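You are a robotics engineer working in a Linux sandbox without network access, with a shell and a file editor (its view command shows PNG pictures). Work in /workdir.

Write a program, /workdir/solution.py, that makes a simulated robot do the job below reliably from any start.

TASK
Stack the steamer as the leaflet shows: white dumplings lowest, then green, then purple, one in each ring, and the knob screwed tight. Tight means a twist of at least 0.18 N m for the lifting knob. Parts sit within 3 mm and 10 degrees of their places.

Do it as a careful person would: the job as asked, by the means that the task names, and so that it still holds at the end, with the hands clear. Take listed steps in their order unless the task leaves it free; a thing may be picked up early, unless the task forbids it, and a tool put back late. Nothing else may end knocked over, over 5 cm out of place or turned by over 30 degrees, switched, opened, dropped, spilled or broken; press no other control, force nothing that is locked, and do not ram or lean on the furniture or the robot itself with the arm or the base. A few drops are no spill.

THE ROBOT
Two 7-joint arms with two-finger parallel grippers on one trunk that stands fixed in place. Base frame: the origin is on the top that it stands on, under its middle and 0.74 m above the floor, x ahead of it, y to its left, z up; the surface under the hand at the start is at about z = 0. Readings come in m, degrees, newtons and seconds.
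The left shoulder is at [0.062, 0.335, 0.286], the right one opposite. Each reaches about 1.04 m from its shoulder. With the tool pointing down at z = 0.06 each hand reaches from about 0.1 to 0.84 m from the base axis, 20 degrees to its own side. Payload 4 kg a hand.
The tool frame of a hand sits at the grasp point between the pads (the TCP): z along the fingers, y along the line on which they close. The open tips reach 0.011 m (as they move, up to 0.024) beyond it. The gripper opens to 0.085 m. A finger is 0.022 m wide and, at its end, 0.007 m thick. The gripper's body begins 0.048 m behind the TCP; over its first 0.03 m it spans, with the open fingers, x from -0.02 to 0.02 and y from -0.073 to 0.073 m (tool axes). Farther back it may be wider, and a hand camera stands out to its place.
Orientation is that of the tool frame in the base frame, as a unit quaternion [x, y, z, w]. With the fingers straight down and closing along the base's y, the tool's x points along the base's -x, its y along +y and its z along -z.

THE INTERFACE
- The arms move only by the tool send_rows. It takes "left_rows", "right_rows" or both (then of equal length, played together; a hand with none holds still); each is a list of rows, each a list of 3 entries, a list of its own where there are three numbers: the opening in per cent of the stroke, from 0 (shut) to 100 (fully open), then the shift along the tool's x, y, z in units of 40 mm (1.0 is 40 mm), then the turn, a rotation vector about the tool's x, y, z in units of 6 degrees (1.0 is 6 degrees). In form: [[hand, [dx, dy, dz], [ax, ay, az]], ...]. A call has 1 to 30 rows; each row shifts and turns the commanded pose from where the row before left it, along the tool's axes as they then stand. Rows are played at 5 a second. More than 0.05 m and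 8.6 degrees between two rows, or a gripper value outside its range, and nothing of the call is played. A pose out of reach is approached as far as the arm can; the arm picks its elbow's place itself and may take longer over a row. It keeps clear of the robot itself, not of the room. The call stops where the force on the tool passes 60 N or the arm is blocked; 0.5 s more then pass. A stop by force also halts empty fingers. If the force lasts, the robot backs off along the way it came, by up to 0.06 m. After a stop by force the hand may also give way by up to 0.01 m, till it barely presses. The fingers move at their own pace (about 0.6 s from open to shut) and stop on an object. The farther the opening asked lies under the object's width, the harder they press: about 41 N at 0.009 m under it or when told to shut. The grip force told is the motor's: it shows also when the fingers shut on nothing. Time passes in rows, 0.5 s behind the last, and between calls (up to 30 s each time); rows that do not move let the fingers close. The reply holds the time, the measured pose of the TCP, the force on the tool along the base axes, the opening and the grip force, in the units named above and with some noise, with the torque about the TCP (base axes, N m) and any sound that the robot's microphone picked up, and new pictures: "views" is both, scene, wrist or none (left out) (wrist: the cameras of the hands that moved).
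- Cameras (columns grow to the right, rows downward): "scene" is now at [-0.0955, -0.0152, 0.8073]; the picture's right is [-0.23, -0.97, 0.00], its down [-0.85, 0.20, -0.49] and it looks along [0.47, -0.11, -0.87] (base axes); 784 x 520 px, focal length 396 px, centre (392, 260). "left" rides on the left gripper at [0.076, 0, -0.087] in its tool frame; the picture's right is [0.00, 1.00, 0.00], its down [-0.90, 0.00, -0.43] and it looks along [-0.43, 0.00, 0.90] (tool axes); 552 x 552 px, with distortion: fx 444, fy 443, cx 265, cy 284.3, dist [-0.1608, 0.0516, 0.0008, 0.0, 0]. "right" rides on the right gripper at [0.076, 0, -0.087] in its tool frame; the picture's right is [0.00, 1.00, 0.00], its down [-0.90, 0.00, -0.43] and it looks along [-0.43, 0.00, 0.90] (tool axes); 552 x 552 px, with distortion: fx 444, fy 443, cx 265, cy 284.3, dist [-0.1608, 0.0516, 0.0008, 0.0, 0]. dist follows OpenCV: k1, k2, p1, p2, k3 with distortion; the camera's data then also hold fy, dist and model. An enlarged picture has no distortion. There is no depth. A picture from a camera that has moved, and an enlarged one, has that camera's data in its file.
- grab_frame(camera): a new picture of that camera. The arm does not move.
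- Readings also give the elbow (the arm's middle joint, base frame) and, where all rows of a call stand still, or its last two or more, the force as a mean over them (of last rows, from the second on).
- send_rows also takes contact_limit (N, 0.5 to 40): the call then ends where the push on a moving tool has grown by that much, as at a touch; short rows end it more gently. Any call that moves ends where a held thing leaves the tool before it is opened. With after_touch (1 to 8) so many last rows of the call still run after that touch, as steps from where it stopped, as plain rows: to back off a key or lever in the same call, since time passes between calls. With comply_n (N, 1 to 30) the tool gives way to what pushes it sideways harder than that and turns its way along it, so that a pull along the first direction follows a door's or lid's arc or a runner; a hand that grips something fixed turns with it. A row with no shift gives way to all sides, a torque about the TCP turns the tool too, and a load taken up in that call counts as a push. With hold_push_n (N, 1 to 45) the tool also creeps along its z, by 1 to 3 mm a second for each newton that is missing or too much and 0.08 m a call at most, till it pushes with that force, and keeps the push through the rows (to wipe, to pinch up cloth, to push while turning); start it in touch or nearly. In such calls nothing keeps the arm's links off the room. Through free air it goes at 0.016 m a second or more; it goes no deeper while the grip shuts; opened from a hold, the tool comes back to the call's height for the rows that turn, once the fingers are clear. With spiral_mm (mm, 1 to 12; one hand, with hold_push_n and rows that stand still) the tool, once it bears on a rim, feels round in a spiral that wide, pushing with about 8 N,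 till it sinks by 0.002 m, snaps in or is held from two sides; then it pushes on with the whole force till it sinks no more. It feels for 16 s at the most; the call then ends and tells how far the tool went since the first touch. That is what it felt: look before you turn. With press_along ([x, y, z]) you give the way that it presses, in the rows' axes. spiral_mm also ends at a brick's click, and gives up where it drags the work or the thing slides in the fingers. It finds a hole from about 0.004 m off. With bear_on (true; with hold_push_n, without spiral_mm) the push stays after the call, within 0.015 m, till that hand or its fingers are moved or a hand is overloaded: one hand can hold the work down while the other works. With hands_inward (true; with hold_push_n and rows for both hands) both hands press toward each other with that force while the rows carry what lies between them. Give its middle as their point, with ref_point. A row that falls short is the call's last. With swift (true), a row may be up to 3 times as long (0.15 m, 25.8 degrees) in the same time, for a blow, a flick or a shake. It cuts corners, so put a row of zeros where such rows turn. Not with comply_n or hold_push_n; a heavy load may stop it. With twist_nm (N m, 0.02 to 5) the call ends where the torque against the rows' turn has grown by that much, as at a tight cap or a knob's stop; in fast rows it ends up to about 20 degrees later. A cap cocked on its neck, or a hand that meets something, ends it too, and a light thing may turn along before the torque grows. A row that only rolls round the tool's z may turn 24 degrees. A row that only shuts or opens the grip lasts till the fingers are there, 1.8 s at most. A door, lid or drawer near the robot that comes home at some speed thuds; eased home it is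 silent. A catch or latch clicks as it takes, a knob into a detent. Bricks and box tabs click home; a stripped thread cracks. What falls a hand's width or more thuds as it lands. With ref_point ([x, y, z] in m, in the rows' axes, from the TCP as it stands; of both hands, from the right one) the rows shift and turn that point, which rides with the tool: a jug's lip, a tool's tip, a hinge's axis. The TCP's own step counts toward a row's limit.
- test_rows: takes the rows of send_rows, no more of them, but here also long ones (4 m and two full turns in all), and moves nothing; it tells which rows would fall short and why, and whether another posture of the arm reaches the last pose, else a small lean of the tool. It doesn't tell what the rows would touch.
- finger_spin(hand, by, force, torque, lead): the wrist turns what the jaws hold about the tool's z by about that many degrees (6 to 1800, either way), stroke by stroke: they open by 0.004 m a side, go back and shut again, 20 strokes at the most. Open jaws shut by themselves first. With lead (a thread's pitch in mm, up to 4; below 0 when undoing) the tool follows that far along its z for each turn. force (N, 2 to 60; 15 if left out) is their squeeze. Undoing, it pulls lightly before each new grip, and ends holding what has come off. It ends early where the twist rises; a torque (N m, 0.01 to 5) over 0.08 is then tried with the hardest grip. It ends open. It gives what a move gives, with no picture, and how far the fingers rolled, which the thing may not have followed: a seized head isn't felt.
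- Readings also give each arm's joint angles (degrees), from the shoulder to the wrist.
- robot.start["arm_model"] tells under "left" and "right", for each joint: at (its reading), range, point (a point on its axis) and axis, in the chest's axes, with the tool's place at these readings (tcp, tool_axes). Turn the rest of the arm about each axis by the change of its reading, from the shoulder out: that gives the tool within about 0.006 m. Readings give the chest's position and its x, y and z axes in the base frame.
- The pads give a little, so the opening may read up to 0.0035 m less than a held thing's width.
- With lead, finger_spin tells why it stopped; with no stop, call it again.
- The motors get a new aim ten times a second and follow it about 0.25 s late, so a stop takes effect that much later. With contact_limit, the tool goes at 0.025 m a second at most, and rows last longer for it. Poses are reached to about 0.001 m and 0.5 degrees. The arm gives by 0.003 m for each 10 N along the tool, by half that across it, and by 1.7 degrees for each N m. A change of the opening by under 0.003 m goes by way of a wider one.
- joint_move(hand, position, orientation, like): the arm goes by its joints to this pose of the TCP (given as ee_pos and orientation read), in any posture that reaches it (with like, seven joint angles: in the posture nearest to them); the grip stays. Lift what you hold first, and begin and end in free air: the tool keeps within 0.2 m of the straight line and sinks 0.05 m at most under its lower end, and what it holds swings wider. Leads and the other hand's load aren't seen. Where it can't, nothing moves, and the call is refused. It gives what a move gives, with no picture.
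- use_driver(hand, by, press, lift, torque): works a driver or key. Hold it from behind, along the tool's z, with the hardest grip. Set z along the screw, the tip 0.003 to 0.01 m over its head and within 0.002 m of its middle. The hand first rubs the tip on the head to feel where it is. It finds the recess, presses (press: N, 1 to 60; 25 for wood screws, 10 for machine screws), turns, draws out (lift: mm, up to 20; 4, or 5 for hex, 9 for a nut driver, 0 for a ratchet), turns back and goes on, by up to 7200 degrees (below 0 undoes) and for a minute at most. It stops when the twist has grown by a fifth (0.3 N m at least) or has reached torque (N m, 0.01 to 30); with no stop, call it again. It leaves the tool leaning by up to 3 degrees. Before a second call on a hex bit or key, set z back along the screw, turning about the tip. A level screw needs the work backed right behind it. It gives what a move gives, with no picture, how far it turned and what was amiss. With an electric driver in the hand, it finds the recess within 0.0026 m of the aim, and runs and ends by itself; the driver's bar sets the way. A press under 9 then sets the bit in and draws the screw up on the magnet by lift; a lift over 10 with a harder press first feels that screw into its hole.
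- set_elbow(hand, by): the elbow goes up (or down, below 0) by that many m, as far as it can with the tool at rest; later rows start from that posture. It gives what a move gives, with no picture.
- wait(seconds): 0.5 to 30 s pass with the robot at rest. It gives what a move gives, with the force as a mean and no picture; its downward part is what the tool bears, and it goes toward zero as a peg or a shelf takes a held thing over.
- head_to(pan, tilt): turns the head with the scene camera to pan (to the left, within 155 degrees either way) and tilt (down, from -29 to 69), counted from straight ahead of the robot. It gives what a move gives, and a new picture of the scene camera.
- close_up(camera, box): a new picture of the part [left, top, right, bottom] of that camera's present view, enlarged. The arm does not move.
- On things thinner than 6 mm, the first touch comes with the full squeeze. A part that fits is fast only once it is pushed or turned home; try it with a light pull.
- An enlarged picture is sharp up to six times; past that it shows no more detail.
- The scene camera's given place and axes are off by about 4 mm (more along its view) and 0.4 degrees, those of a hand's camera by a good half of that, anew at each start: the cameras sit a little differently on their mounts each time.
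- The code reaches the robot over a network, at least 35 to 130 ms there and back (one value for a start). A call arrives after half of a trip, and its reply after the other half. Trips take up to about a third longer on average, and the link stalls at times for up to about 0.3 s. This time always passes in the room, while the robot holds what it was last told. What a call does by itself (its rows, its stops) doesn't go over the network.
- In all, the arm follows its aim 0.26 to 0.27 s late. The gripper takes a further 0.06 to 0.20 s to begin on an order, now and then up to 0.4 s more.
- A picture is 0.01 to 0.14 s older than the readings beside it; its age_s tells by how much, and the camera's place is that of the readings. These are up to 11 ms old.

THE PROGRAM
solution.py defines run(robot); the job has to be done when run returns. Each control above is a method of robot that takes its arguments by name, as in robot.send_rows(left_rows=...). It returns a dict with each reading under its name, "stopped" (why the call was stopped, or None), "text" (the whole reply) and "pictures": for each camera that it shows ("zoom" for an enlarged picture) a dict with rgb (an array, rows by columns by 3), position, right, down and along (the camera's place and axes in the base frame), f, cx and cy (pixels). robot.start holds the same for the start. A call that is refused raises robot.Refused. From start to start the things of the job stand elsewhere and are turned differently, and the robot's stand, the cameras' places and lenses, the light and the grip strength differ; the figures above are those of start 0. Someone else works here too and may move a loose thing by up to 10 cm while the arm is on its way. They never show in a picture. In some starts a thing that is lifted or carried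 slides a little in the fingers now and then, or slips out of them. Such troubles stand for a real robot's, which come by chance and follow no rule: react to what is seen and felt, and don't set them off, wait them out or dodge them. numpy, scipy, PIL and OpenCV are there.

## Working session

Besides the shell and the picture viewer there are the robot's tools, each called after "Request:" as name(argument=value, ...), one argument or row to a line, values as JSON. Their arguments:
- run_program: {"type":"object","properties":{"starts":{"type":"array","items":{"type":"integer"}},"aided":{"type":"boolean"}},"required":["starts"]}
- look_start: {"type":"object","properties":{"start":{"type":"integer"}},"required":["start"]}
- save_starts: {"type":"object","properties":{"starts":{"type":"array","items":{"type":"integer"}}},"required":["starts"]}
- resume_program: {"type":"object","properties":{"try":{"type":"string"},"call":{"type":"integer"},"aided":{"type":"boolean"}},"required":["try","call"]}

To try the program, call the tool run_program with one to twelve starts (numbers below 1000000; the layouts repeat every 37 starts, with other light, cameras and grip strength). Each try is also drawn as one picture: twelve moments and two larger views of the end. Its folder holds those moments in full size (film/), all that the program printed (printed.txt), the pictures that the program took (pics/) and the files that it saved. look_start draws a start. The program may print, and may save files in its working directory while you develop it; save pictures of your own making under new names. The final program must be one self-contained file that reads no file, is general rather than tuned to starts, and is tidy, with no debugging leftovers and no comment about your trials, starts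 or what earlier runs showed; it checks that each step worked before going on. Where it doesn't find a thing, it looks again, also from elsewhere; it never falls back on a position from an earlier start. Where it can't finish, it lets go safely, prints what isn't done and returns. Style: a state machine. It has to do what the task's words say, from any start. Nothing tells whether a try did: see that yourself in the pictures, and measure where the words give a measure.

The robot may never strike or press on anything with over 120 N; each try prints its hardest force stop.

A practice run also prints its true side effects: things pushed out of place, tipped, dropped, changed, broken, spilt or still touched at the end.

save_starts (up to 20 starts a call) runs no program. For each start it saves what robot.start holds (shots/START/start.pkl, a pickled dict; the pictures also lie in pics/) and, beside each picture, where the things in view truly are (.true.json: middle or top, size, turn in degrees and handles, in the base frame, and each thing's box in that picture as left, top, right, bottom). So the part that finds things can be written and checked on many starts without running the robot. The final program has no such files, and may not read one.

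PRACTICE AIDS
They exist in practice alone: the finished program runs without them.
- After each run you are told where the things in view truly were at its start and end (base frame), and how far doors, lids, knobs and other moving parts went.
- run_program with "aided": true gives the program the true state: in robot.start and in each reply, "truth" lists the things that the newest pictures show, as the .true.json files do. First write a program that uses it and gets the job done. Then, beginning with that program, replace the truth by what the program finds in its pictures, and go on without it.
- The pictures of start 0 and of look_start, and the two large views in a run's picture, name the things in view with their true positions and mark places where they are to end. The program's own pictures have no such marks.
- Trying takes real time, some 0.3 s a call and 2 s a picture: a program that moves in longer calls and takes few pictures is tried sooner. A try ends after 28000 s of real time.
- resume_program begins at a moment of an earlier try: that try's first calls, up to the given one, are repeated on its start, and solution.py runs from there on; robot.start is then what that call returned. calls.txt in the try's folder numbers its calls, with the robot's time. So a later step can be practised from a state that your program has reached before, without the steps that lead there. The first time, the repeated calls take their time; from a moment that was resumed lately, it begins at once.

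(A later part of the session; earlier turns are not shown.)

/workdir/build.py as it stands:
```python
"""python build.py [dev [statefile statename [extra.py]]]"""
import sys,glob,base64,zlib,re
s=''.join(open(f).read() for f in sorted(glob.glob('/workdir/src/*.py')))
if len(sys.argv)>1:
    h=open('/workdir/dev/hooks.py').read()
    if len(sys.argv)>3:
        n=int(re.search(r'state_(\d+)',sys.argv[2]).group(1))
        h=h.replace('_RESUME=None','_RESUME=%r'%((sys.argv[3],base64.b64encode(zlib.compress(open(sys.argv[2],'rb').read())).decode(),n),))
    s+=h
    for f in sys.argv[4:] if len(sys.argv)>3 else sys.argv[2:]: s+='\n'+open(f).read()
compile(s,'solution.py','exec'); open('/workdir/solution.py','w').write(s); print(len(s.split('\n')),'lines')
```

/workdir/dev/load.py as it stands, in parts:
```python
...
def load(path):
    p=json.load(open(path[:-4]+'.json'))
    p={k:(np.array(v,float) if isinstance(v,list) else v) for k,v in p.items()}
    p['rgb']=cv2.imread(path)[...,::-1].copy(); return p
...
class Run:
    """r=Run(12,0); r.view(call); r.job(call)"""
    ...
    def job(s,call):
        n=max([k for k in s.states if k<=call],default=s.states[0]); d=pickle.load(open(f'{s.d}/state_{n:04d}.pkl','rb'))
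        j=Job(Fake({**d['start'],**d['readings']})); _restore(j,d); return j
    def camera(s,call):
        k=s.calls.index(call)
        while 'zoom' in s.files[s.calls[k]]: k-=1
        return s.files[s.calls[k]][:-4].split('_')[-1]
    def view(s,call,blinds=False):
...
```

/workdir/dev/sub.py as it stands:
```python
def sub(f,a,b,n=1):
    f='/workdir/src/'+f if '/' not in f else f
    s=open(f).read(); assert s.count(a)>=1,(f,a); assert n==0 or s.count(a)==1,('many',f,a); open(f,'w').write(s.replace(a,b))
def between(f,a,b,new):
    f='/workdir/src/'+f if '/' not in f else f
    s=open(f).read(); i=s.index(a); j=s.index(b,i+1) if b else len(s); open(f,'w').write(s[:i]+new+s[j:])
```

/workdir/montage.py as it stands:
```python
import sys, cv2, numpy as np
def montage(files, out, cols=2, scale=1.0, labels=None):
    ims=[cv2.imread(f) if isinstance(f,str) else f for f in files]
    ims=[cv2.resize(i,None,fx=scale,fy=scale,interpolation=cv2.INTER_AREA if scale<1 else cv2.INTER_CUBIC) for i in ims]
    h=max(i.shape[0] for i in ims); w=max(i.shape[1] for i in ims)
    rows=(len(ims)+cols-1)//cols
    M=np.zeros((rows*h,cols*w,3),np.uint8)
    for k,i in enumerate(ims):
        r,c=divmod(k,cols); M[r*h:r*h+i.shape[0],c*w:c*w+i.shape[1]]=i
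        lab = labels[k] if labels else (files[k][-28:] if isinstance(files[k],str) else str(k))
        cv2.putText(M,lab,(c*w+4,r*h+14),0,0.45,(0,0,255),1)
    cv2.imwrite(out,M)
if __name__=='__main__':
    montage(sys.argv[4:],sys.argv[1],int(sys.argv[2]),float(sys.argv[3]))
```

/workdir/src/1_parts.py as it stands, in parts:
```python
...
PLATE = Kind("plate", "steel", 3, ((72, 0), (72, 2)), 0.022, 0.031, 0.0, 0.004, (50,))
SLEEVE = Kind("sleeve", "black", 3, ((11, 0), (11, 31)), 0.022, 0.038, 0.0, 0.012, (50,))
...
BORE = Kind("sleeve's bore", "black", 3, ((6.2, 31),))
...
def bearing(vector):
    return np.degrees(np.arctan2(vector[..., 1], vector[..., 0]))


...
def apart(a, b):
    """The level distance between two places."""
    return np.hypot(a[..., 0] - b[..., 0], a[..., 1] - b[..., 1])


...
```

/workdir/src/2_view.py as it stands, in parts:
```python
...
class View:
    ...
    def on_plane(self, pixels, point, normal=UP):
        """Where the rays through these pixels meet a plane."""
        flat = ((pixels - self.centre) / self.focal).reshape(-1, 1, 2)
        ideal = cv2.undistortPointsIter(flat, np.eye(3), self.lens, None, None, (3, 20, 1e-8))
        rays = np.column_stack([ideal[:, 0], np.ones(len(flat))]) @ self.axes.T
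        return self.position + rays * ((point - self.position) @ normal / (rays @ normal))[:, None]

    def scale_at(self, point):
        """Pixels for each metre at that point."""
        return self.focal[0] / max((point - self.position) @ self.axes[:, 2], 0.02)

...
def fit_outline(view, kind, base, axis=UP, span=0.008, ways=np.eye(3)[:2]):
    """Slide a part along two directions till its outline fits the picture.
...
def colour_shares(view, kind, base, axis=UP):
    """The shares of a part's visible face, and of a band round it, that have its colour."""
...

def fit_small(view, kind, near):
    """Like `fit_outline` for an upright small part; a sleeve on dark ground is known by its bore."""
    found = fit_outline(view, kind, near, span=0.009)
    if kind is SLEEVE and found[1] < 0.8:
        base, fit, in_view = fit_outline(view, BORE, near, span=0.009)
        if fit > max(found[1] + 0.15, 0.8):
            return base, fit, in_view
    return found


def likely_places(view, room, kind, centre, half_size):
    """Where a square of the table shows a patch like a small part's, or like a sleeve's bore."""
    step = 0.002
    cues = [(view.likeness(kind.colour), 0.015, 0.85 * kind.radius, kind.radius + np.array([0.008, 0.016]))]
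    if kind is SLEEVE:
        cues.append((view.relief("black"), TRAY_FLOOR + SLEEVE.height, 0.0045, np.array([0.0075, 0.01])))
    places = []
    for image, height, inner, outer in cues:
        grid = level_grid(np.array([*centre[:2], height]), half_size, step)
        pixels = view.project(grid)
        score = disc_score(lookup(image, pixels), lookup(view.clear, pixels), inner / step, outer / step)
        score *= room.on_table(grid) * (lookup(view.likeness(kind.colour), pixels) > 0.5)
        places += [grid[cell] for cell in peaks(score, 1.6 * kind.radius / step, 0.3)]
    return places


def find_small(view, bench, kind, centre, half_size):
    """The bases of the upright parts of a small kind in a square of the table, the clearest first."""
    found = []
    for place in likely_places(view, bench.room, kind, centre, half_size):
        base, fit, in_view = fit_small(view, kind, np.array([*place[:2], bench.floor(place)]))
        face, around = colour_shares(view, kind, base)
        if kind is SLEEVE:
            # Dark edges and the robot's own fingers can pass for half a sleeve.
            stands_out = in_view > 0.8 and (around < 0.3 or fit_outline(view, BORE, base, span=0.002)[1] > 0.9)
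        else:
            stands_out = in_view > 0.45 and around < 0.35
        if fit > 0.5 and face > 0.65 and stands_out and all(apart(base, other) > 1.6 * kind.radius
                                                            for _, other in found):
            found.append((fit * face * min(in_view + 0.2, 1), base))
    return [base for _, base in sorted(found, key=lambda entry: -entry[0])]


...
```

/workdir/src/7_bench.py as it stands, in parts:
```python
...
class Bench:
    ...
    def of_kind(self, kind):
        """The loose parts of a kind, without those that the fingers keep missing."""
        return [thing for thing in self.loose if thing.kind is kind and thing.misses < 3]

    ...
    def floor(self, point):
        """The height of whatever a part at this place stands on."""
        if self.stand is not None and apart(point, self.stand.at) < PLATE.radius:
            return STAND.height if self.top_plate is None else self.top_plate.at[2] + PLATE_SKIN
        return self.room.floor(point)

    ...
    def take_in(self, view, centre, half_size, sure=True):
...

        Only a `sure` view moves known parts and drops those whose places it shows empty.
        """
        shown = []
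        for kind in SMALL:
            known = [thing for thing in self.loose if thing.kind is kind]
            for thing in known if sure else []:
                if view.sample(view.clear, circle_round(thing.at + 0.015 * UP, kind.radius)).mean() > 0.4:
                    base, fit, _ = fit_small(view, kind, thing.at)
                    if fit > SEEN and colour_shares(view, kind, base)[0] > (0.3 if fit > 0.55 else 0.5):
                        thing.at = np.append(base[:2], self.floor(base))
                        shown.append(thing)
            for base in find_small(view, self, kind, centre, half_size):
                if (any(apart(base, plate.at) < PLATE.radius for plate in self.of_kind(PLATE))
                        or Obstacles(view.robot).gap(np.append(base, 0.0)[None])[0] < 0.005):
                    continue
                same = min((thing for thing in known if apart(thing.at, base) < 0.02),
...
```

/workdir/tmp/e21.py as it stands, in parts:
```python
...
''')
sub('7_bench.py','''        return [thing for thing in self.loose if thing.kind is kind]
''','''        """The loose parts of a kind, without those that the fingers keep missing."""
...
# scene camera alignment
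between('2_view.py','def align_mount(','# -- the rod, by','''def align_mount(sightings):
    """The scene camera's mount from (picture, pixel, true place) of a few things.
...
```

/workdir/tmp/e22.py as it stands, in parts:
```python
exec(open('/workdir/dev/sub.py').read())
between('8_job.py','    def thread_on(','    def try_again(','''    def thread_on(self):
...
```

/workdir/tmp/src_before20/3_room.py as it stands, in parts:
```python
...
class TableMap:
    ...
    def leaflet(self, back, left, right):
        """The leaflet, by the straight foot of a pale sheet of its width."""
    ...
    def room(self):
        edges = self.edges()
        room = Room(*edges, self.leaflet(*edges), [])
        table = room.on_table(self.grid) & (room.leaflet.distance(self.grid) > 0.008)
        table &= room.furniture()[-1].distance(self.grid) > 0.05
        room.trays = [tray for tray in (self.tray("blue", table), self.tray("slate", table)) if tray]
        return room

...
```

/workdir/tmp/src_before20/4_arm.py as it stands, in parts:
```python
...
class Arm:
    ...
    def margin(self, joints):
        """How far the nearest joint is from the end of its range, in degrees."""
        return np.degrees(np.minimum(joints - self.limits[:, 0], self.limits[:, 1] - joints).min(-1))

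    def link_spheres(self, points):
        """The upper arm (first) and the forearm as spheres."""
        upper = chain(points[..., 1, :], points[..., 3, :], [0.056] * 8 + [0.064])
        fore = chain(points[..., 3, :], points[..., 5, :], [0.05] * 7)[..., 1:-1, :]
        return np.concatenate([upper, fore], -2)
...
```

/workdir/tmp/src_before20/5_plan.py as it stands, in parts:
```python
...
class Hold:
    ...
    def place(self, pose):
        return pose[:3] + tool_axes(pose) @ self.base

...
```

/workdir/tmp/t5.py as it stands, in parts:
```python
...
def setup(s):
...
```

```bash
cd /workdir; python - <<'EOF'
exec(open('/workdir/dev/sub.py').read())
sub('4_arm.py','''        """How far the nearest joint is from the end of its range, in degrees."""
        return np.degrees(np.minimum(joints - self.limits[:, 0], self.limits[:, 1] - joints).min(-1))
''','''        """How far the nearest joint is from the end of its range, in degrees.

        The last of the elbow's range gives little reach, and counts for less.
        """
        down = (joints - self.limits[:, 0]) * [1, 1, 1, 0.4, 1, 1, 1]
        return np.degrees(np.minimum(down, self.limits[:, 1] - joints).min(-1))
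''')
EOF
export OMP_NUM_THREADS=1 OPENBLAS_NUM_THREADS=1
(python tmp/t5.py 0 1 2 3 4 5 6 7 8 9 > tmp/o1.txt 2>&1 &); python tmp/t5.py 10 11 12 13 14 15 16 17 18 19 > tmp/o2.txt 2>&1; sleep 15; cat tmp/o1.txt tmp/o2.txt | sed -E 's/\([0-9]+s\)//g'
```

```text
0 parkl:2 parkr:2 plL^3i0 whR^1i0 whR1i0 whR2i0 whR2i0 slR3i0 plR2i0 grR1i0 grR2i0 grR2i0 grR5i0 slR^4i0 plR^5i0 puR2i0 puR2i0 puR1i0 puR16i0 slR3i0 knR2i0 total 13s
1 parkl:2 parkr:3 plR^2i0 whR3i0 whR3i0 whR8i1 slL^2i0 plR^2i0 grR1i0 grR2i0 grR15i0 slR4i1 plL^2i0 puR^1i0 puR1i0 puR1i0 puR4i0 slR3i0 knR3i0 total 8s
2 parkl:2 parkr:3 plR^2i0 whL^4i0 whR^1i0 whR7i0 slL^2i0 plR^2i0 grR2i0 grR2i1 grR2i0 grR1i0 slL^2i0 plR^2i0 puR1i0 puR1i0 puR4i0 puR2i0 slR*15 slR2i0 knR2i0 total 17s
3 parkl:2 parkr:2 plR^2i0 whR3i0 whR2i0 whR3i0 whR*18 whL^2i0 slL2i0 plR^2i0 grR1i0 grR1i0 grR7i1 slR2i0 plL^2i1 puR^1i0 puR2i0 puR2i0 slR2i0 knR2i0 total 23s
4 parkl:3 parkr:2 plL^4i0 whL1i0 whL1i0 whR^2i0 whR3i1 slR4i0 plR3i0 grL^3i0 grL2i0 grL4i1 grR^2i0 slL^2i0 plL2i0 puL1i0 puR^1i0 puR2i0 puL^12i0 slL4i0 knR*^13 knR2i0 total 18s
5 parkl:2 parkr:3 plL^3i0 whR^2i0 whR3i0 whR2i0 whL^8i0 slL2i0 plR^3i0 grR1i0 grR2i0 grL^7i1 grL2i0 slR^6i0 plL^3i0 puL2i0 puR^1i0 puR2i0 slL^3i0 knR^2i0 total 26s
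6 parkl:3 parkr:3 plL^3i0 whL1i0 whL1i0 whL3i0 whR^2i0 slR4i0 plL^4i0 grL2i1 grR^1i0 grR2i0 grL^3i0 slR^4i0 plR5i0 puL^1i0 puL1i0 puR^1i0 puL^16i0 slL3i0 total 14s
7 parkl:2 parkr:NONE plL^3i0 whL1i0 whR^1i0 whR1i0 whR1i0 slR2i0 plR3i0 grR4i0 grR2i0 grR4i0 grR1i0 slL^4i0 plR^3i1 puR1i0 puR2i0 puR1i0 slR2i0 knR9i0 total 10s
8 parkl:4 parkr:2 plR^3i0 whR1i0 whR2i0 whR4i1 whR3i1 slL^3i0 plR^4i0 grL^1i0 grL2i0 grL3i0 grL4i0 slR^3i0 plL^4i1 puL4i0 puR^2i0 puR1i0 
  FAIL purple dumpling [array([ 0.461, -0.123,  0.004])]
 slL^2i0 knR^4i0 total 12s
10 parkl:2 parkr:3 plL^3i0 whR^1i0 whR1i0 whR3i0 whR1i0 slL^4i0 plR^2i0 grR1i0 grR1i0 grR1i0 grR2i0 slR2i0 plL^4i2 puL1i0 puR^1i0 puR1i0 puR2i0 slL^4i0 knR^2i0 total 10s
11 parkl:2 parkr:4 plR^2i0 whR1i0 whR1i0 whR7i0 whR13i2 slR2i0 plR2i0 grR1i0 grR1i0 grR2i0 slR2i0 plL^2i0 puR^1i0 puR6i0 slL^9i0 knL*12 knL2i1 total 16s
12 parkl:2 parkr:7 plL^3i0 whR^1i0 whR1i0 whR2i0 whR2i0 slR2i0 plR3i0 grR1i0 grR2i0 grR3i0 grR3i0 slR3i0 plL^4i2 puR^4i0 puR1i0 puR3i0 puR1i0 slR4i0 knR2i0 total 7s
13 parkl:3 parkr:3 plR^3i0 whL^4i0 whL4i0 whL4i0 whR^2i0 slL^3i0 plR^4i0 grR2i0 grR1i0 grL^6i0 grL3i0 slL^7i0 plL2i0 puL1i0 puL1i0 puR^2i0 puL^9i0 slL2i0 knR*^13 knR2i0 total 27s
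14 parkl:2 parkr:3 plL^3i0 whL1i0 whL1i0 whR^1i0 whR3i0 slR4i0 plR3i0 grR1i0 grR1i0 grL^3i0 grR^1i0 slL^4i0 plR^3i1 puR1i0 puR2i0 puR1i0 puR2i0 slL^3i0 knR^2i0 total 10s
15 parkl:2 parkr:2 plL^3i0 whL1i0 whR^1i0 whR1i0 whR1i0 slL^3i0 plR^2i0 grR1i0 grR2i0 grR2i0 grR1i0 slR2i0 plL^3i1 puL1i0 puR^1i0 puR4i0 slR2i0 knR2i0 total 8s
16 parkl:2 parkr:NONE plL^3i0 whR^1i0 whR1i0 whR2i0 whR2i0 slL^2i0 plR^2i0 grR1i0 grR1i0 grR1i0 grR2i0 slR3i0 plL^3i1 puR^1i0 puR2i0 puR2i0 puR1i0 slL^3i0 knL2i0 total 8s
17 parkl:2 parkr:3 plR^2i0 whR1i0 whR2i0 whR2i0 whR*16 whL^2i0 slL2i0 plR^2i0 grR2i0 grR1i0 grR2i0 grR*12 grL^2i0 slR^2i0 plL^2i0 puR^1i0 puR1i0 puR2i0 slR3i0 knL^2i1 total 26s
18 parkl:2 parkr:3 plR^2i0 whR1i0 whR1i0 whR4i0 whR4i0 slR3i0 plR3i0 grR1i0 grR1i0 grR1i0 slL^3i0 plR^2i0 puR1i0 puR1i0 puR3i0 puR8i0 slL^3i0 knL2i0 total 14s
19 parkl:2 parkr:8 plL^3i0 whL2i0 whR^1i0 whR2i0 whR1i0 slR2i0 plR3i0 grR2i0 grR4i0 grR2i0 grR2i0 slL^3i0 plR^2i1 puR1i0 puR4i0 puR2i0 puR3i0 slL^2i0 knL2i0 total 11s
```

```bash
cd /workdir; tail -3 tmp/o1.txt | cut -c1-300; cat > tmp/t18.py <<'EOF'
exec(open('tmp/t5.py').read().split("if __name__")[0])
s=int(sys.argv[1]); job=setup(s); b=job.bench
print('stand',b.stand.at,'leaflet',b.room.leaflet.centre,b.room.leaflet.axes[:,0],'back',b.room.back,b.room.left,b.room.right)
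for t in b.room.trays: print(t.centre,t.half,bearing(t.axes[:,0]))
for t in b.loose: print(t.kind.name,t.at)
EOF
python tmp/t18.py 8
```

```text
  FAIL purple dumpling [array([ 0.461, -0.123,  0.004])]
 slL^2(1s)i0 knR^4(1s)i0 total 12s
9 parkl:3 parkr:NONE plL^2(0s)i0 whL1(1s)i0 whR^1(1s)i0 whR2(0s)i1 whR3(1s)i0 slL^3(1s)i0 plL3(0s)i0 grL1(0s)i0 grL1(0s)i0 grR^3(1s)i0 grR4(1s)i1 slL^3(1s)i0 plL3(0s)i0 puL1(0s)i0 puL1(0s)i0 puR^1(0s)i0 puR3(1s)i0 slR2(1s)i0 knL*^15(1s) knR^2(3s)i0 total 17s
stand [0.298 0.14  0.   ] leaflet [0.6078 0.195  0.1369] [ 0.8829  0.     -0.4695] back 0.7450000000000011 0.7440000000000015 -0.4499999999999995
[0.3355 0.432  0.0067] [0.172  0.1725 0.0067] 89.99999999999999
[ 0.328  -0.093   0.0067] [0.156  0.122  0.0067] -0.5
plate [0.416 0.512 0.004]
white dumpling [ 0.062 -0.136  0.   ]
white dumpling [ 0.132 -0.088  0.   ]
white dumpling [ 0.581 -0.136  0.   ]
white dumpling [0.182 0.066 0.   ]
sleeve [0.467 0.158 0.   ]
plate [0.416 0.346 0.004]
green dumpling [0.479 0.087 0.   ]
green dumpling [ 0.366 -0.06   0.004]
green dumpling [0.41  0.157 0.   ]
green dumpling [ 0.449 -0.043  0.004]
sleeve [0.278 0.279 0.004]
plate [0.25  0.512 0.004]
purple dumpling [ 0.228 -0.256  0.   ]
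purple dumpling [0.16  0.151 0.   ]
purple dumpling [ 0.3392 -0.2921  0.    ]
purple dumpling [ 0.4607 -0.1229  0.004 ]
sleeve [ 0.4624 -0.1568  0.004 ]
sleeve [ 0.4602 -0.2001  0.004 ]
sleeve [ 0.4627 -0.0952  0.004 ]
sleeve [0.212  0.3003 0.004 ]
sleeve [0.4602 0.0195 0.004 ]
knob [0.1796 0.221  0.    ]
```

View /workdir/shots/8/pics/000_scene.png

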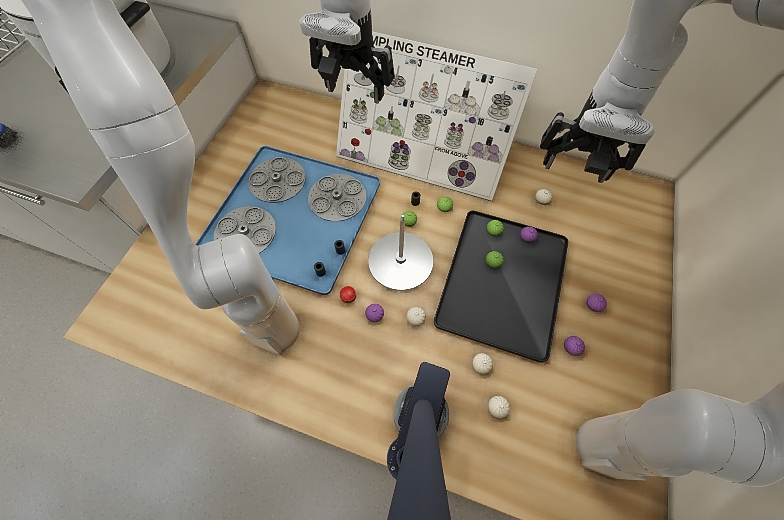

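```bash
cd /workdir; cat > tmp/e23.py <<'EOF'
exec(open('/workdir/dev/sub.py').read())
between('2_view.py','def fit_small(','def likely_places(','''def fit_small(view, kind, near):
    """Like `fit_outline` for an upright small part, and whether it stands out from what is round it.

    A sleeve on dark ground is known by its bore, if the view is close enough to show that.
    """
    base, fit, in_view = fit_outline(view, kind, near, span=0.009)
    stands_out = colour_shares(view, kind, base)[1] < 0.35
    if kind is SLEEVE and (fit < 0.8 or not stands_out) and view.scale_at(near) > 1000:
        by_bore = fit_outline(view, BORE, near, span=0.009)
        if by_bore[1] > max(fit + 0.1, 0.88):
            return *by_bore, True
    return base, fit, in_view, stands_out


''')
between('2_view.py','        base, fit, in_view = fit_small(','    return [base for _, base in sorted(found','''        base, fit, in_view, stands_out = fit_small(view, kind, np.array([*place[:2], bench.floor(place)]))
        face = colour_shares(view, kind, base)[0]
        # Dark edges and the robot's own fingers can pass for half a sleeve.
        if (fit > 0.5 and face > 0.65 and stands_out and in_view > (0.8 if kind is SLEEVE else 0.45)
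                and all(apart(base, other) > 1.6 * kind.radius for _, other in found)):
            found.append((fit * face * min(in_view + 0.2, 1), base))
''')
sub('7_bench.py','base, fit, _ = fit_small(','base, fit, *_ = fit_small(')
EOF
python tmp/e23.py; python tmp/t18.py 8 | grep sleeve
cat > tmp/t19.py <<'EOF'
# sleeves found in every picture of runs that are far from any sleeve that the run itself handled
exec(open('dev/load.py').read())
import re
for run,s in eval(sys.argv[1]):
    r=Run(run,s); out=[]; F=[]
    for c in r.calls:
        if c not in r.meta or 'scene' in r.files[c] or c<8: continue
        v=r.view(c,True); cam=r.camera(c); b=r.job(c).bench
        centre=v.on_plane(v.centre[None],np.zeros(3))[0]; half=0.5 if cam=='scene' else 0.25
        F+=[(c,f) for f in find_small(v,b,SLEEVE,centre,half) if not any(apart(f,p.at)<PLATE.radius for p in b.of_kind(PLATE))]
    groups=[]
    for c,f in F:
        g=next((g for g in groups if apart(g[0],f)<0.02),None)
        if g: g[1].append(c)
        else: groups.append((f,[c]))
    print(run,s,*['(%.2f,%.2f)%s'%(f[0],f[1],len(cs) if len(cs)>3 else cs) for f,cs in groups],flush=True)
EOF
export OMP_NUM_THREADS=1 OPENBLAS_NUM_THREADS=1
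(python tmp/t19.py "[(21,8),(21,1),(21,2),(21,4),(21,6),(20,0),(20,3)]" > tmp/o1.txt 2>&1 &); python tmp/t19.py "[(21,10),(21,11),(21,13),(20,5),(20,7),(20,9),(20,12)]"; sleep 10; cat tmp/o1.txt
```

```text
sleeve [0.467 0.158 0.   ]
sleeve [0.278 0.279 0.004]
sleeve [0.212  0.3003 0.004 ]
21 10 (0.24,-0.14)[8] (0.13,0.18)11 (0.25,0.23)8 (0.28,0.18)8 (0.51,-0.13)7 (0.26,0.20)[62]
21 11 (0.21,-0.23)17 (0.24,-0.10)37 (0.33,-0.07)21 (0.27,-0.00)6 (0.35,-0.04)[275, 313] (0.31,-0.04)[674] (0.51,-0.33)[738]
21 13 (0.43,0.22)16 (0.16,0.15)36 (0.48,0.02)[10] (0.30,0.33)13 (0.28,0.31)8 (0.41,0.22)[36, 67, 72]
20 5 (0.16,0.16)5 (0.14,0.12)5 (0.42,0.02)[10, 12] (0.46,0.02)[10, 12] (0.14,0.34)9 (0.27,0.07)14 (0.15,0.33)6
20 7 (0.21,0.07)13 (0.24,0.21)18 (0.29,0.20)12 (0.27,0.22)[276] (0.26,0.19)[276]
20 9 (0.22,0.17)17 (0.50,0.02)[10] (0.23,0.39)7 (0.16,0.37)9
20 12 (0.15,-0.06)17 (0.17,0.16)20 (0.48,0.02)14 (0.49,-0.00)[121] (0.18,0.13)[359, 400, 402] (0.16,0.19)[359, 400]
21 8 (0.47,0.16)14 (0.46,0.02)[10] (0.28,0.28)29 (0.21,0.30)15 (0.31,-0.02)10 (0.18,0.00)[485, 561]
21 1 (0.14,-0.19)6 (0.17,-0.10)5 (0.24,-0.20)11
21 2 (0.19,-0.40)[8] (0.19,-0.33)[8] (0.09,0.09)23 (0.15,0.00)38 (0.15,-0.05)32 (0.46,-0.18)[181]
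21 4 (0.19,-0.20)[8, 10, 12] (0.13,0.21)11 (0.49,0.10)14 (0.09,0.16)11 (0.46,0.02)[10]
21 6 (0.14,0.22)17 (0.19,0.24)29 (0.46,0.02)[10] (0.21,0.32)14
20 0 (0.52,-0.05)12 (0.47,-0.07)14 (0.19,0.14)[9, 11, 71] (0.20,0.12)[157] (0.19,-0.04)14
20 3 (0.20,-0.15)24 (0.10,-0.14)12 (0.24,-0.34)10 (0.49,-0.16)18 (0.12,-0.16)[89, 91] (0.08,-0.12)[89, 91] (0.21,-0.17)[89] (0.31,-0.03)11
```

```bash
cd /workdir; cat > tmp/t20.py <<'EOF'
exec(open('dev/load.py').read())
L=[(21,10,8,.24,-.14),(21,10,64,.51,-.13),(21,10,92,.51,-.13),(21,10,120,.51,-.13),(21,11,674,.31,-.04),(21,11,738,.51,-.33),(21,13,10,.48,.02),(20,5,10,.42,.02),(20,5,10,.46,.02),(20,5,12,.46,.02),(20,9,10,.5,.02),(21,8,10,.46,.02),(21,8,485,.18,0),(21,8,561,.18,0),(21,2,181,.46,-.18),(21,4,10,.19,-.2),(21,4,12,.19,-.2),(21,4,10,.46,.02),(21,6,10,.46,.02),(20,12,121,.49,0),(21,8,466,.31,-.02)]
ims=[];lab=[]
for run,s,c,x,y in L:
    r=Run(run,s); v=r.view(c,True); b=r.job(c).bench; p=np.array([x,y,0])
    for f in find_small(v,b,SLEEVE,p,0.04):
        print(run,s,c,f,'scale %.0f'%v.scale_at(f),'fit %.2f'%fit_outline(v,SLEEVE,f,span=0.003)[1],'bore %.2f'%fit_outline(v,BORE,f,span=0.003)[1],np.round(colour_shares(v,SLEEVE,f),2))
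EOF
python tmp/t20.py
```

```text
21 10 8 [ 0.2369 -0.1433  0.004 ] scale 799 fit 0.63 bore 0.74 [1.   0.33]
21 10 64 [ 0.5115 -0.131   0.004 ] scale 1205 fit 0.51 bore 0.07 [0.81 0.22]
21 10 92 [ 0.5086 -0.1308  0.004 ] scale 1355 fit 0.64 bore 0.49 [1.  0.3]
21 10 120 [ 0.5084 -0.1312  0.004 ] scale 1350 fit 0.65 bore 0.48 [1.   0.28]
21 11 674 [ 0.3077 -0.0421  0.004 ] scale 1892 fit 0.91 bore 0.65 [0.72 0.  ]
21 11 738 [ 0.5058 -0.3305  0.004 ] scale 1312 fit 0.53 bore 0.68 [0.93 0.34]
21 13 10 [0.4781 0.0215 0.004 ] scale 720 fit 0.59 bore 0.86 [0.89 0.25]
20 5 10 [0.4514 0.0203 0.004 ] scale 740 fit 0.56 bore 0.79 [0.87 0.24]
20 5 10 [0.4221 0.0203 0.004 ] scale 750 fit 0.55 bore 0.51 [0.88 0.27]
20 5 10 [0.4221 0.0203 0.004 ] scale 750 fit 0.55 bore 0.51 [0.88 0.27]
20 5 10 [0.4541 0.0196 0.004 ] scale 739 fit 0.56 bore 0.86 [0.87 0.23]
20 9 10 [0.5021 0.0176 0.004 ] scale 693 fit 0.58 bore 0.89 [0.93 0.32]
21 8 10 [0.456  0.0169 0.004 ] scale 747 fit 0.57 bore 0.87 [0.93 0.31]
21 8 485 [0.1825 0.0041 0.004 ] scale 1182 fit 0.53 bore 0.68 [0.84 0.29]
21 8 561 [0.1809 0.0092 0.    ] scale 1127 fit 0.67 bore 0.47 [0.78 0.28]
21 2 181 [ 0.4602 -0.1765  0.004 ] scale 1135 fit 0.51 bore 0.57 [0.97 0.34]
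21 4 10 [ 0.1835 -0.1966  0.004 ] scale 811 fit 0.79 bore 0.43 [0.98 0.19]
21 4 12 [ 0.1828 -0.1947  0.004 ] scale 815 fit 0.74 bore 0.47 [0.96 0.19]
21 4 10 [0.4543 0.0177 0.004 ] scale 741 fit 0.58 bore 0.82 [0.93 0.35]
21 6 10 [0.4541 0.0182 0.004 ] scale 744 fit 0.58 bore 0.86 [0.9  0.26]
20 12 121 [0.4798 0.014  0.    ] scale 1019 fit 0.90 bore 0.98 [1.   0.19]
20 12 121 [0.471  0.0359 0.    ] scale 984 fit 0.74 bore 0.65 [0.99 0.24]
20 12 121 [ 0.4877 -0.0027  0.    ] scale 1049 fit 0.66 bore 0.53 [0.85 0.14]
21 8 466 [ 0.3099 -0.0196  0.004 ] scale 1894 fit 0.23 bore 0.97 [1. 1.]
```

```bash
cd /workdir; python - <<'EOF'
exec(open('/workdir/dev/sub.py').read())
sub('2_view.py','''    stands_out = colour_shares(view, kind, base)[1] < 0.35
''','''    stands_out = colour_shares(view, kind, base)[1] < (fit - 0.62 if kind is SLEEVE else 0.35)
''')
EOF
python tmp/t20.py; python build.py dev
```

```text
21 11 674 [ 0.3077 -0.0421  0.004 ] scale 1892 fit 0.91 bore 0.65 [0.72 0.  ]
20 12 121 [0.4798 0.014  0.    ] scale 1019 fit 0.90 bore 0.98 [1.   0.19]
21 8 466 [ 0.3099 -0.0196  0.004 ] scale 1894 fit 0.23 bore 0.97 [1. 1.]
2403 lines
```

Request:
run_program(
  starts=[14,15,16,17,18,19,1,2],
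  aided=true,
)

```text
start 14: the program ran to its end; ended at 953 s after 652 calls; force stops 0; side effects: none; picture: runs/025_start14/film.png
truly, at the start (base frame, m): steamer stand middle [0.361, -0.023, 0.093], turned -87.0 degrees; steaming plate middle [0.466, 0.362, 0.013], turned -70.0 degrees; white dumpling middle [0.233, 0.03, 0.015], turned -78.0 degrees; white dumpling middle [0.099, -0.175, 0.015], turned 107.0 degrees; white dumpling middle [0.498, -0.084, 0.015], turned 106.0 degrees; white dumpling middle [0.152, -0.088, 0.015], turned -171.0 degrees; spacer sleeve middle [0.53, 0.017, 0.016], turned 76.0 degrees; steaming plate middle [0.466, 0.196, 0.013], turned -35.0 degrees; green dumpling middle [0.133, 0.042, 0.015], turned -92.0 degrees; green dumpling middle [0.475, -0.452, 0.015], turned 96.0 degrees; green dumpling middle [0.416, -0.321, 0.019], turned -131.0 degrees; green dumpling middle [0.132, -0.253, 0.015], turned -19.0 degrees; spacer sleeve middle [0.472, 0.016, 0.016], turned 20.0 degrees; steaming plate middle [0.3, 0.362, 0.013], turned -90.0 degrees; purple dumpling middle [0.477, -0.2, 0.019], turned -169.0 degrees; purple dumpling middle [0.289, -0.426, 0.015], turned -78.0 degrees
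truly, at the end (base frame, m): steamer stand middle [0.334, 0.02, 0.093], turned -90.0 degrees; steaming plate middle [0.334, 0.02, 0.132], turned -89.0 degrees; white dumpling middle [0.289, 0.021, 0.046], turned -64.0 degrees; white dumpling middle [0.382, 0.02, 0.046], turned 46.0 degrees; white dumpling middle [0.335, 0.067, 0.046], turned -142.0 degrees; steaming plate middle [0.334, 0.02, 0.084], turned -90.0 degrees; green dumpling middle [0.288, 0.019, 0.094], turned 168.0 degrees; green dumpling middle [0.334, 0.066, 0.094], turned -101.0 degrees; green dumpling middle [0.379, 0.02, 0.094], turned -48.0 degrees; spacer sleeve middle [0.497, 0.015, 0.01], turned 87.0 degrees; steaming plate middle [0.334, 0.02, 0.037], turned -180.0 degrees; purple dumpling middle [0.381, 0.021, 0.142], turned -138.0 degrees; purple dumpling middle [0.289, 0.02, 0.142], turned 88.0 degrees; purple dumpling middle [0.334, 0.067, 0.142], turned 116.0 degrees; purple dumpling middle [0.334, -0.025, 0.142], turned -85.0 degrees; lifting knob middle [0.285, 0.213, 0.016], turned -166.0 degrees
                                                                                                                                                                                                                                                                                                                                                                                                                                                                                                                                                                                                                                                                                                                                                                                                                                                                                                                                                                                                                                                                                                                                                                                                                                                                                                                                                   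                                                                                                                                                                                                                                                                                                                                                                                                                                                                                                                                                                                                                                                                                                                                                                                                                                                                                                                                                                                                                                                                                                                                                                                             
END stacked 17 clock 952.9 could not find a sleeve

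start 15: the program ran to its end; ended at 1426 s after 894 calls; force stops 0; side effects: none; picture: runs/025_start15/film.png
truly, at the start (base frame, m): steamer stand middle [0.353, -0.029, 0.093], turned -92.0 degrees; steaming plate middle [0.466, 0.362, 0.013], turned -70.0 degrees; white dumpling middle [0.213, 0.016, 0.015], turned -152.0 degrees; white dumpling middle [0.386, -0.402, 0.015], turned 82.0 degrees; white dumpling middle [0.437, -0.159, 0.019], turned 83.0 degrees; white dumpling middle [0.349, -0.265, 0.019], turned -58.0 degrees; spacer sleeve middle [0.278, 0.258, 0.02], turned -46.0 degrees; steaming plate middle [0.466, 0.196, 0.013], turned -35.0 degrees; green dumpling middle [0.525, -0.092, 0.015], turned 89.0 degrees; green dumpling middle [0.51, -0.443, 0.015], turned -82.0 degrees; green dumpling middle [0.148, -0.086, 0.015], turned 175.0 degrees; green dumpling middle [0.646, -0.267, 0.015], turned 146.0 degrees; spacer sleeve middle [0.151, 0.009, 0.016], turned -2.0 degrees; steaming plate middle [0.3, 0.362, 0.013], turned -90.0 degrees; purple dumpling middle [0.518, -0.014, 0.015], turned 85.0 degrees; purple dumpling middle [0.175, -0.272, 0.015], turned 105.0 degrees
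truly, at the end (base frame, m): steamer stand middle [0.353, -0.029, 0.093], turned -92.0 degrees; steaming plate middle [0.353, -0.029, 0.132], turned -3.0 degrees; white dumpling middle [0.307, -0.027, 0.046], turned -123.0 degrees; white dumpling middle [0.352, -0.074, 0.046], turned -52.0 degrees; spacer sleeve middle [0.353, -0.029, 0.156], turned -34.0 degrees; steaming plate middle [0.353, -0.029, 0.036], turned -92.0 degrees; green dumpling middle [0.306, -0.028, 0.094], turned 42.0 degrees; steaming plate middle [0.353, -0.028, 0.084], turned 178.0 degrees; purple dumpling middle [0.355, 0.017, 0.142], turned 37.0 degrees; purple dumpling middle [0.351, -0.074, 0.142], turned -18.0 degrees; purple dumpling middle [0.398, -0.031, 0.142], turned -75.0 degrees; purple dumpling middle [0.308, -0.027, 0.142], turned 130.0 degrees; lifting knob middle [0.353, -0.029, 0.184], turned 101.0 degrees
                                                                                                                                                                                                                                                                                                                                                                                                                                                                                                                                                                                                                                                                                                                                                                                                                                                                                                                                                                                                                                                                                                                                                                                                                                                                                                                                                                                                                                                                                                                                             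                                                                                                                                                                                                                                                                                                                                                                                                                                                                                                                                                                                                                                                                                                                                                                                                                                                                                                                                                                                                  
END stacked 17 clock 1426.4 could not find a sleeve

start 16: the program ran to its end; ended at 973 s after 625 calls; force stops 0; side effects: none; picture: runs/025_start16/film.png
truly, at the start (base frame, m): steamer stand middle [0.364, -0.016, 0.093], turned -88.0 degrees; steaming plate middle [0.466, 0.362, 0.013], turned -70.0 degrees; white dumpling middle [0.375, -0.25, 0.019], turned 97.0 degrees; white dumpling middle [0.277, -0.431, 0.015], turned 35.0 degrees; white dumpling middle [0.444, -0.145, 0.019], turned 75.0 degrees; white dumpling middle [0.155, -0.208, 0.015], turned -131.0 degrees; spacer sleeve middle [0.339, 0.185, 0.02], turned -97.0 degrees; steaming plate middle [0.466, 0.196, 0.013], turned -35.0 degrees; green dumpling middle [0.208, -0.016, 0.015], turned -37.0 degrees; green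 dumpling middle [0.486, -0.313, 0.019], turned 157.0 degrees; green dumpling middle [0.337, -0.179, 0.019], turned -179.0 degrees; green dumpling middle [0.208, -0.083, 0.015], turned 166.0 degrees; spacer sleeve middle [0.2, 0.087, 0.016], turned 168.0 degrees; steaming plate middle [0.3, 0.362, 0.013], turned -90.0 degrees; purple dumpling middle [0.662, -0.279, 0.015], turned -139.0 degrees; purple dumpling middle [0.526, -0.407, 0.015], turned -176.0 degrees
truly, at the end (base frame, m): steamer stand middle [0.364, -0.017, 0.093], turned -88.0 degrees; steaming plate middle [0.364, -0.017, 0.132], turned 1.0 degrees; white dumpling middle [0.318, -0.017, 0.046], turned -28.0 degrees; spacer sleeve middle [0.364, -0.017, 0.156], turned -66.0 degrees; steaming plate middle [0.364, -0.016, 0.037], turned -89.0 degrees; green dumpling middle [0.318, -0.019, 0.094], turned -102.0 degrees; steaming plate middle [0.364, -0.017, 0.084], turned -178.0 degrees; purple dumpling middle [0.363, 0.031, 0.142], turned 86.0 degrees; purple dumpling middle [0.318, -0.018, 0.142], turned -116.0 degrees; purple dumpling middle [0.364, -0.06, 0.142], turned -60.0 degrees; purple dumpling middle [0.41, -0.015, 0.142], turned 39.0 degrees; lifting knob middle [0.364, -0.017, 0.184], turned 46.0 degrees
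                                                                                                                                                                                                                                                                                                                                                                                                                                                                                                                                                                                                                                                                                                                                                                                                                                                                                                                                                                                                                                                                                                                                                                                                                                                                                                                                                                                                                                                                                                                                                                                                                                                                                                                                                                                                                                                                                                                                                                                                                                                                                                                                                                                                                                                                                                                                                                                                                                                                                                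                                                                       
END stacked 19 clock 972.8

start 17: the program ran to its end; ended at 1153 s after 689 calls; force stops 0; side effects: none; picture: runs/025_start17/film.png
truly, at the start (base frame, m): steamer stand middle [0.341, -0.221, 0.093], turned -84.0 degrees; steaming plate middle [0.466, 0.162, 0.013], turned -70.0 degrees; white dumpling middle [0.257, -0.484, 0.019], turned 101.0 degrees; white dumpling middle [0.162, -0.372, 0.015], turned 172.0 degrees; white dumpling middle [0.343, -0.531, 0.019], turned 161.0 degrees; spacer sleeve middle [0.323, -0.015, 0.02], turned -53.0 degrees; steaming plate middle [0.466, -0.004, 0.013], turned -35.0 degrees; green dumpling middle [0.493, -0.252, 0.015], turned 132.0 degrees; green dumpling middle [0.321, -0.344, 0.019], turned -20.0 degrees; green dumpling middle [0.516, -0.606, 0.015], turned 92.0 degrees; green dumpling middle [0.335, -0.438, 0.019], turned 106.0 degrees; spacer sleeve middle [0.174, 0.013, 0.016], turned -172.0 degrees; steaming plate middle [0.3, 0.162, 0.013], turned -90.0 degrees; purple dumpling middle [0.268, -0.422, 0.019], turned 115.0 degrees; purple dumpling middle [0.486, -0.439, 0.019], turned -55.0 degrees; purple dumpling middle [0.323, -0.643, 0.015], turned -135.0 degrees
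truly, at the end (base frame, m): steamer stand middle [0.341, -0.221, 0.093], turned -83.0 degrees; steaming plate middle [0.341, -0.221, 0.132], turned -174.0 degrees; white dumpling middle [0.345, -0.268, 0.046], turned 80.0 degrees; white dumpling middle [0.295, -0.225, 0.046], turned -77.0 degrees; white dumpling middle [0.335, -0.175, 0.046], turned 108.0 degrees; steaming plate middle [0.341, -0.221, 0.036], turned -173.0 degrees; green dumpling middle [0.337, -0.174, 0.094], turned 108.0 degrees; green dumpling middle [0.296, -0.226, 0.094], turned 121.0 degrees; green dumpling middle [0.344, -0.265, 0.094], turned 13.0 degrees; spacer sleeve middle [0.341, -0.221, 0.156], turned -121.0 degrees; steaming plate middle [0.341, -0.221, 0.084], turned -85.0 degrees; purple dumpling middle [0.387, -0.217, 0.142], turned 180.0 degrees; purple dumpling middle [0.344, -0.267, 0.142], turned -107.0 degrees; purple dumpling middle [0.296, -0.226, 0.142], turned -75.0 degrees; purple dumpling middle [0.338, -0.176, 0.142], turned 113.0 degrees; lifting knob middle [0.341, -0.221, 0.184], turned 139.0 degrees
                                                                                                                                                                                                                                                                                                                                                                                                                                                                                                                                                                                                                                                                                                                                                                                                                                                                                                                                                                                                                                                                                                                                                                                                                                                                                                                            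                                                                                                                                                                                                                                                                                                                                                                                                                                                                                                                                                                                                                                                                                                                                                                                                                                                                                                                                                                                                                                                                                                                                                                                                                                          
END stacked 19 clock 1153.4

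start 18: the program ran to its end; ended at 1313 s after 868 calls; force stops 0; side effects: none; picture: runs/025_start18/film.png
truly, at the start (base frame, m): steamer stand middle [0.394, -0.109, 0.093], turned -13.0 degrees; steaming plate middle [0.466, 0.262, 0.013], turned -70.0 degrees; white dumpling middle [0.538, -0.138, 0.015], turned 77.0 degrees; white dumpling middle [0.168, -0.246, 0.015], turned 88.0 degrees; white dumpling middle [0.229, -0.068, 0.015], turned 176.0 degrees; white dumpling middle [0.588, -0.391, 0.015], turned -161.0 degrees; spacer sleeve middle [0.2, 0.134, 0.016], turned 32.0 degrees; steaming plate middle [0.466, 0.096, 0.013], turned -35.0 degrees; green dumpling middle [0.349, -0.256, 0.019], turned -148.0 degrees; green dumpling middle [0.51, -0.406, 0.019], turned -115.0 degrees; green dumpling middle [0.425, -0.518, 0.015], turned -169.0 degrees; spacer sleeve middle [0.53, -0.083, 0.016], turned 103.0 degrees; steaming plate middle [0.3, 0.262, 0.013], turned -90.0 degrees; purple dumpling middle [0.337, -0.417, 0.019], turned 66.0 degrees; purple dumpling middle [0.258, -0.427, 0.019], turned 72.0 degrees; purple dumpling middle [0.355, -0.336, 0.019], turned -146.0 degrees
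truly, at the end (base frame, m): steamer stand middle [0.394, -0.109, 0.093], turned -13.0 degrees; steaming plate middle [0.395, -0.109, 0.084], turned -14.0 degrees; white dumpling middle [0.441, -0.121, 0.046], turned 12.0 degrees; white dumpling middle [0.35, -0.099, 0.046], turned -110.0 degrees; white dumpling middle [0.385, -0.154, 0.046], turned -153.0 degrees; spacer sleeve middle [0.394, -0.11, 0.156], turned 83.0 degrees; steaming plate middle [0.395, -0.109, 0.037], turned -13.0 degrees; green dumpling middle [0.35, -0.098, 0.094], turned -71.0 degrees; green dumpling middle [0.439, -0.121, 0.094], turned -129.0 degrees; green dumpling middle [0.383, -0.154, 0.094], turned -44.0 degrees; steaming plate middle [0.394, -0.109, 0.132], turned -97.0 degrees; purple dumpling middle [0.347, -0.103, 0.142], turned -136.0 degrees; purple dumpling middle [0.398, -0.062, 0.142], turned 108.0 degrees; purple dumpling middle [0.441, -0.113, 0.142], turned -131.0 degrees; purple dumpling middle [0.388, -0.154, 0.142], turned 102.0 degrees; lifting knob middle [0.394, -0.109, 0.184], turned -141.0 degrees
truly, parts that move: rice cooker heat dial turns from 210 (shut) to 0 (open) degrees: 210 at the start, 210 to 210 on the way, 210 at the end
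                                                                                                                                                                                                                                                                                                                                                                                                                                                                                                                                                                                                                                                                                                                                                                                                                                                                                                                                                                                                                                                                                                                                                                                                                                                                                                                                                                                                                                                                                                                                                                                                                                                                                                                                                                                                                                                                                                                                                                                                                                                                                                                                                                                                                                                                                                                                                                                                                                                                                                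                                               
END stacked 17 clock 1312.9 could not find a sleeve

start 19: the program ran to its end; ended at 918 s after 574 calls; force stops 0; side effects: none; picture: runs/025_start19/film.png
truly, at the start (base frame, m): steamer stand middle [0.365, -0.02, 0.093], turned -87.0 degrees; steaming plate middle [0.466, 0.362, 0.013], turned -70.0 degrees; white dumpling middle [0.593, -0.275, 0.015], turned -51.0 degrees; white dumpling middle [0.172, -0.302, 0.015], turned 97.0 degrees; white dumpling middle [0.527, -0.406, 0.015], turned 84.0 degrees; white dumpling middle [0.248, -0.415, 0.015], turned 45.0 degrees; spacer sleeve middle [0.319, 0.199, 0.02], turned -66.0 degrees; steaming plate middle [0.466, 0.196, 0.013], turned -35.0 degrees; green dumpling middle [0.532, -0.093, 0.015], turned -22.0 degrees; green dumpling middle [0.317, -0.324, 0.019], turned -103.0 degrees; green dumpling middle [0.152, -0.109, 0.015], turned 82.0 degrees; green dumpling middle [0.528, -0.02, 0.015], turned -100.0 degrees; spacer sleeve middle [0.474, 0.059, 0.016], turned -11.0 degrees; steaming plate middle [0.3, 0.362, 0.013], turned -90.0 degrees; purple dumpling middle [0.497, -0.222, 0.019], turned -140.0 degrees; purple dumpling middle [0.404, -0.396, 0.015], turned -80.0 degrees
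truly, at the end (base frame, m): steamer stand middle [0.365, -0.02, 0.093], turned -88.0 degrees; steaming plate middle [0.365, -0.02, 0.132], turned -88.0 degrees; white dumpling middle [0.32, -0.022, 0.046], turned 27.0 degrees; white dumpling middle [0.367, -0.067, 0.046], turned -20.0 degrees; spacer sleeve middle [0.366, -0.02, 0.156], turned -35.0 degrees; steaming plate middle [0.365, -0.02, 0.084], turned -88.0 degrees; green dumpling middle [0.32, -0.021, 0.094], turned -50.0 degrees; steaming plate middle [0.365, -0.02, 0.036], turned -178.0 degrees; purple dumpling middle [0.367, -0.066, 0.142], turned 147.0 degrees; purple dumpling middle [0.32, -0.021, 0.142], turned 26.0 degrees; purple dumpling middle [0.364, 0.025, 0.142], turned -24.0 degrees; purple dumpling middle [0.412, -0.018, 0.142], turned -81.0 degrees; lifting knob middle [0.365, -0.02, 0.184], turned 114.0 degrees
                                                                                                                                                                                                                                                                                                                                                                                                                                                                                                                                                                                                                                                                                                                                                                                                                                                                                                                                                                                                                                                                                                                                                                                                                                                                                                                                                                                                                                                                                                                                                     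                                                                                                                                                                                                                                                                                                                                                                                                                                                                                                                                                                                                                                                                                                                                                                                                                                                                                                                                                                                                                  
END stacked 19 clock 917.5

start 1: the program ran to its end; ended at 1142 s after 709 calls; force stops 0; side effects: none; picture: runs/025_start1/film.png
truly, at the start (base frame, m): steamer stand middle [0.348, -0.222, 0.093], turned -91.0 degrees; steaming plate middle [0.466, 0.162, 0.013], turned -70.0 degrees; white dumpling middle [0.198, -0.277, 0.015], turned 93.0 degrees; white dumpling middle [0.144, -0.382, 0.015], turned 88.0 degrees; white dumpling middle [0.623, -0.517, 0.015], turned -159.0 degrees; spacer sleeve middle [0.241, -0.202, 0.016], turned -180.0 degrees; steaming plate middle [0.466, -0.004, 0.013], turned -35.0 degrees; green dumpling middle [0.419, -0.444, 0.019], turned -44.0 degrees; green dumpling middle [0.285, -0.399, 0.019], turned 96.0 degrees; green dumpling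 middle [0.496, -0.445, 0.019], turned -79.0 degrees; spacer sleeve middle [0.17, -0.098, 0.016], turned -29.0 degrees; steaming plate middle [0.3, 0.162, 0.013], turned -90.0 degrees; purple dumpling middle [0.345, -0.655, 0.015], turned 130.0 degrees; purple dumpling middle [0.353, -0.426, 0.019], turned -164.0 degrees; purple dumpling middle [0.505, -0.581, 0.015], turned 154.0 degrees; purple dumpling middle [0.489, -0.172, 0.015], turned 139.0 degrees
truly, at the end (base frame, m): steamer stand middle [0.348, -0.222, 0.093], turned -91.0 degrees; steaming plate middle [0.348, -0.221, 0.132], turned 178.0 degrees; white dumpling middle [0.35, -0.175, 0.046], turned 136.0 degrees; white dumpling middle [0.303, -0.221, 0.046], turned 147.0 degrees; white dumpling middle [0.347, -0.268, 0.046], turned 77.0 degrees; steaming plate middle [0.348, -0.222, 0.036], turned 179.0 degrees; green dumpling middle [0.303, -0.22, 0.094], turned 112.0 degrees; green dumpling middle [0.35, -0.175, 0.094], turned 59.0 degrees; green dumpling middle [0.394, -0.223, 0.094], turned 78.0 degrees; green dumpling middle [0.347, -0.268, 0.094], turned 76.0 degrees; spacer sleeve middle [0.348, -0.221, 0.156], turned -71.0 degrees; steaming plate middle [0.348, -0.221, 0.084], turned -92.0 degrees; purple dumpling middle [0.303, -0.219, 0.142], turned -118.0 degrees; purple dumpling middle [0.394, -0.225, 0.142], turned 149.0 degrees; purple dumpling middle [0.346, -0.267, 0.142], turned 170.0 degrees; purple dumpling middle [0.352, -0.175, 0.142], turned 166.0 degrees
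                                                                                                                                                                                                                                                                                                                                                                                                                                                                                                                                                                                                                                                                                                                                                                                                                                                                                                                                                                                                                                                                                                                                                                                                                                                                                                                                                                                                                                                                                                                                                                                                                                                                                                                                                                                                                                                                                                                                                                                                                                                                                                                                                                                                                                                                                                                                                                                                                                                                                                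                                                                      
END stacked 19 clock 1142.1

start 2: the program ran to its end; ended at 722 s after 453 calls; force stops 0; side effects: none; picture: runs/025_start2/film.png
truly, at the start (base frame, m): steamer stand middle [0.296, -0.05, 0.093], turned -178.0 degrees; steaming plate middle [0.416, 0.312, 0.013], turned -70.0 degrees; white dumpling middle [0.088, 0.012, 0.015], turned 85.0 degrees; white dumpling middle [0.144, -0.297, 0.015], turned -98.0 degrees; white dumpling middle [0.566, -0.42, 0.015], turned 49.0 degrees; spacer sleeve middle [0.088, 0.091, 0.016], turned 120.0 degrees; steaming plate middle [0.416, 0.146, 0.013], turned -35.0 degrees; green dumpling middle [0.222, -0.462, 0.015], turned 28.0 degrees; green dumpling middle [0.31, -0.448, 0.015], turned -152.0 degrees; green dumpling middle [0.437, -0.462, 0.015], turned -112.0 degrees; green dumpling middle [0.209, -0.318, 0.019], turned 128.0 degrees; spacer sleeve middle [0.147, -0.051, 0.016], turned -95.0 degrees; steaming plate middle [0.25, 0.312, 0.013], turned -90.0 degrees; purple dumpling middle [0.454, -0.101, 0.015], turned -39.0 degrees; purple dumpling middle [0.134, -0.213, 0.015], turned 34.0 degrees; purple dumpling middle [0.438, -0.295, 0.019], turned 106.0 degrees
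truly, at the end (base frame, m): steamer stand middle [0.296, -0.05, 0.093], turned -178.0 degrees; steaming plate middle [0.416, 0.312, 0.013], turned -70.0 degrees; white dumpling middle [0.299, -0.096, 0.046], turned 19.0 degrees; white dumpling middle [0.344, -0.048, 0.046], turned -108.0 degrees; white dumpling middle [0.294, -0.003, 0.046], turned -80.0 degrees; white dumpling middle [0.316, -0.048, 0.06], turned -80.0 degrees; spacer sleeve middle [0.088, 0.091, 0.016], turned 120.0 degrees; steaming plate middle [0.295, -0.05, 0.037], turned -88.0 degrees; green dumpling middle [0.222, -0.462, 0.015], turned 28.0 degrees; green dumpling middle [0.31, -0.448, 0.015], turned -152.0 degrees; green dumpling middle [0.437, -0.462, 0.015], turned -112.0 degrees; green dumpling middle [0.209, -0.318, 0.019], turned 128.0 degrees; spacer sleeve middle [0.147, -0.051, 0.016], turned -95.0 degrees; steaming plate middle [0.25, 0.312, 0.013], turned -90.0 degrees; purple dumpling middle [0.454, -0.101, 0.015], turned -39.0 degrees; purple dumpling middle [0.134, -0.213, 0.015], turned 34.0 degrees
                                                                                                                                                                                                                                                                                                                                                                                                                                                                                                                                                                                                                                                                                                                                                                                                                                                                                                                                                                                                                                                                                                                                                                                                                                                                                                                                      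                                                                                                                                                                                                                                                                                                                                                                                                                                                                                                                                                                                                                                                                                                                                                                                                                                                                                                                                                                                                                                                                                                                                                                                                   
END stacked 3 clock 721.7 could not find a white dumpling
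```

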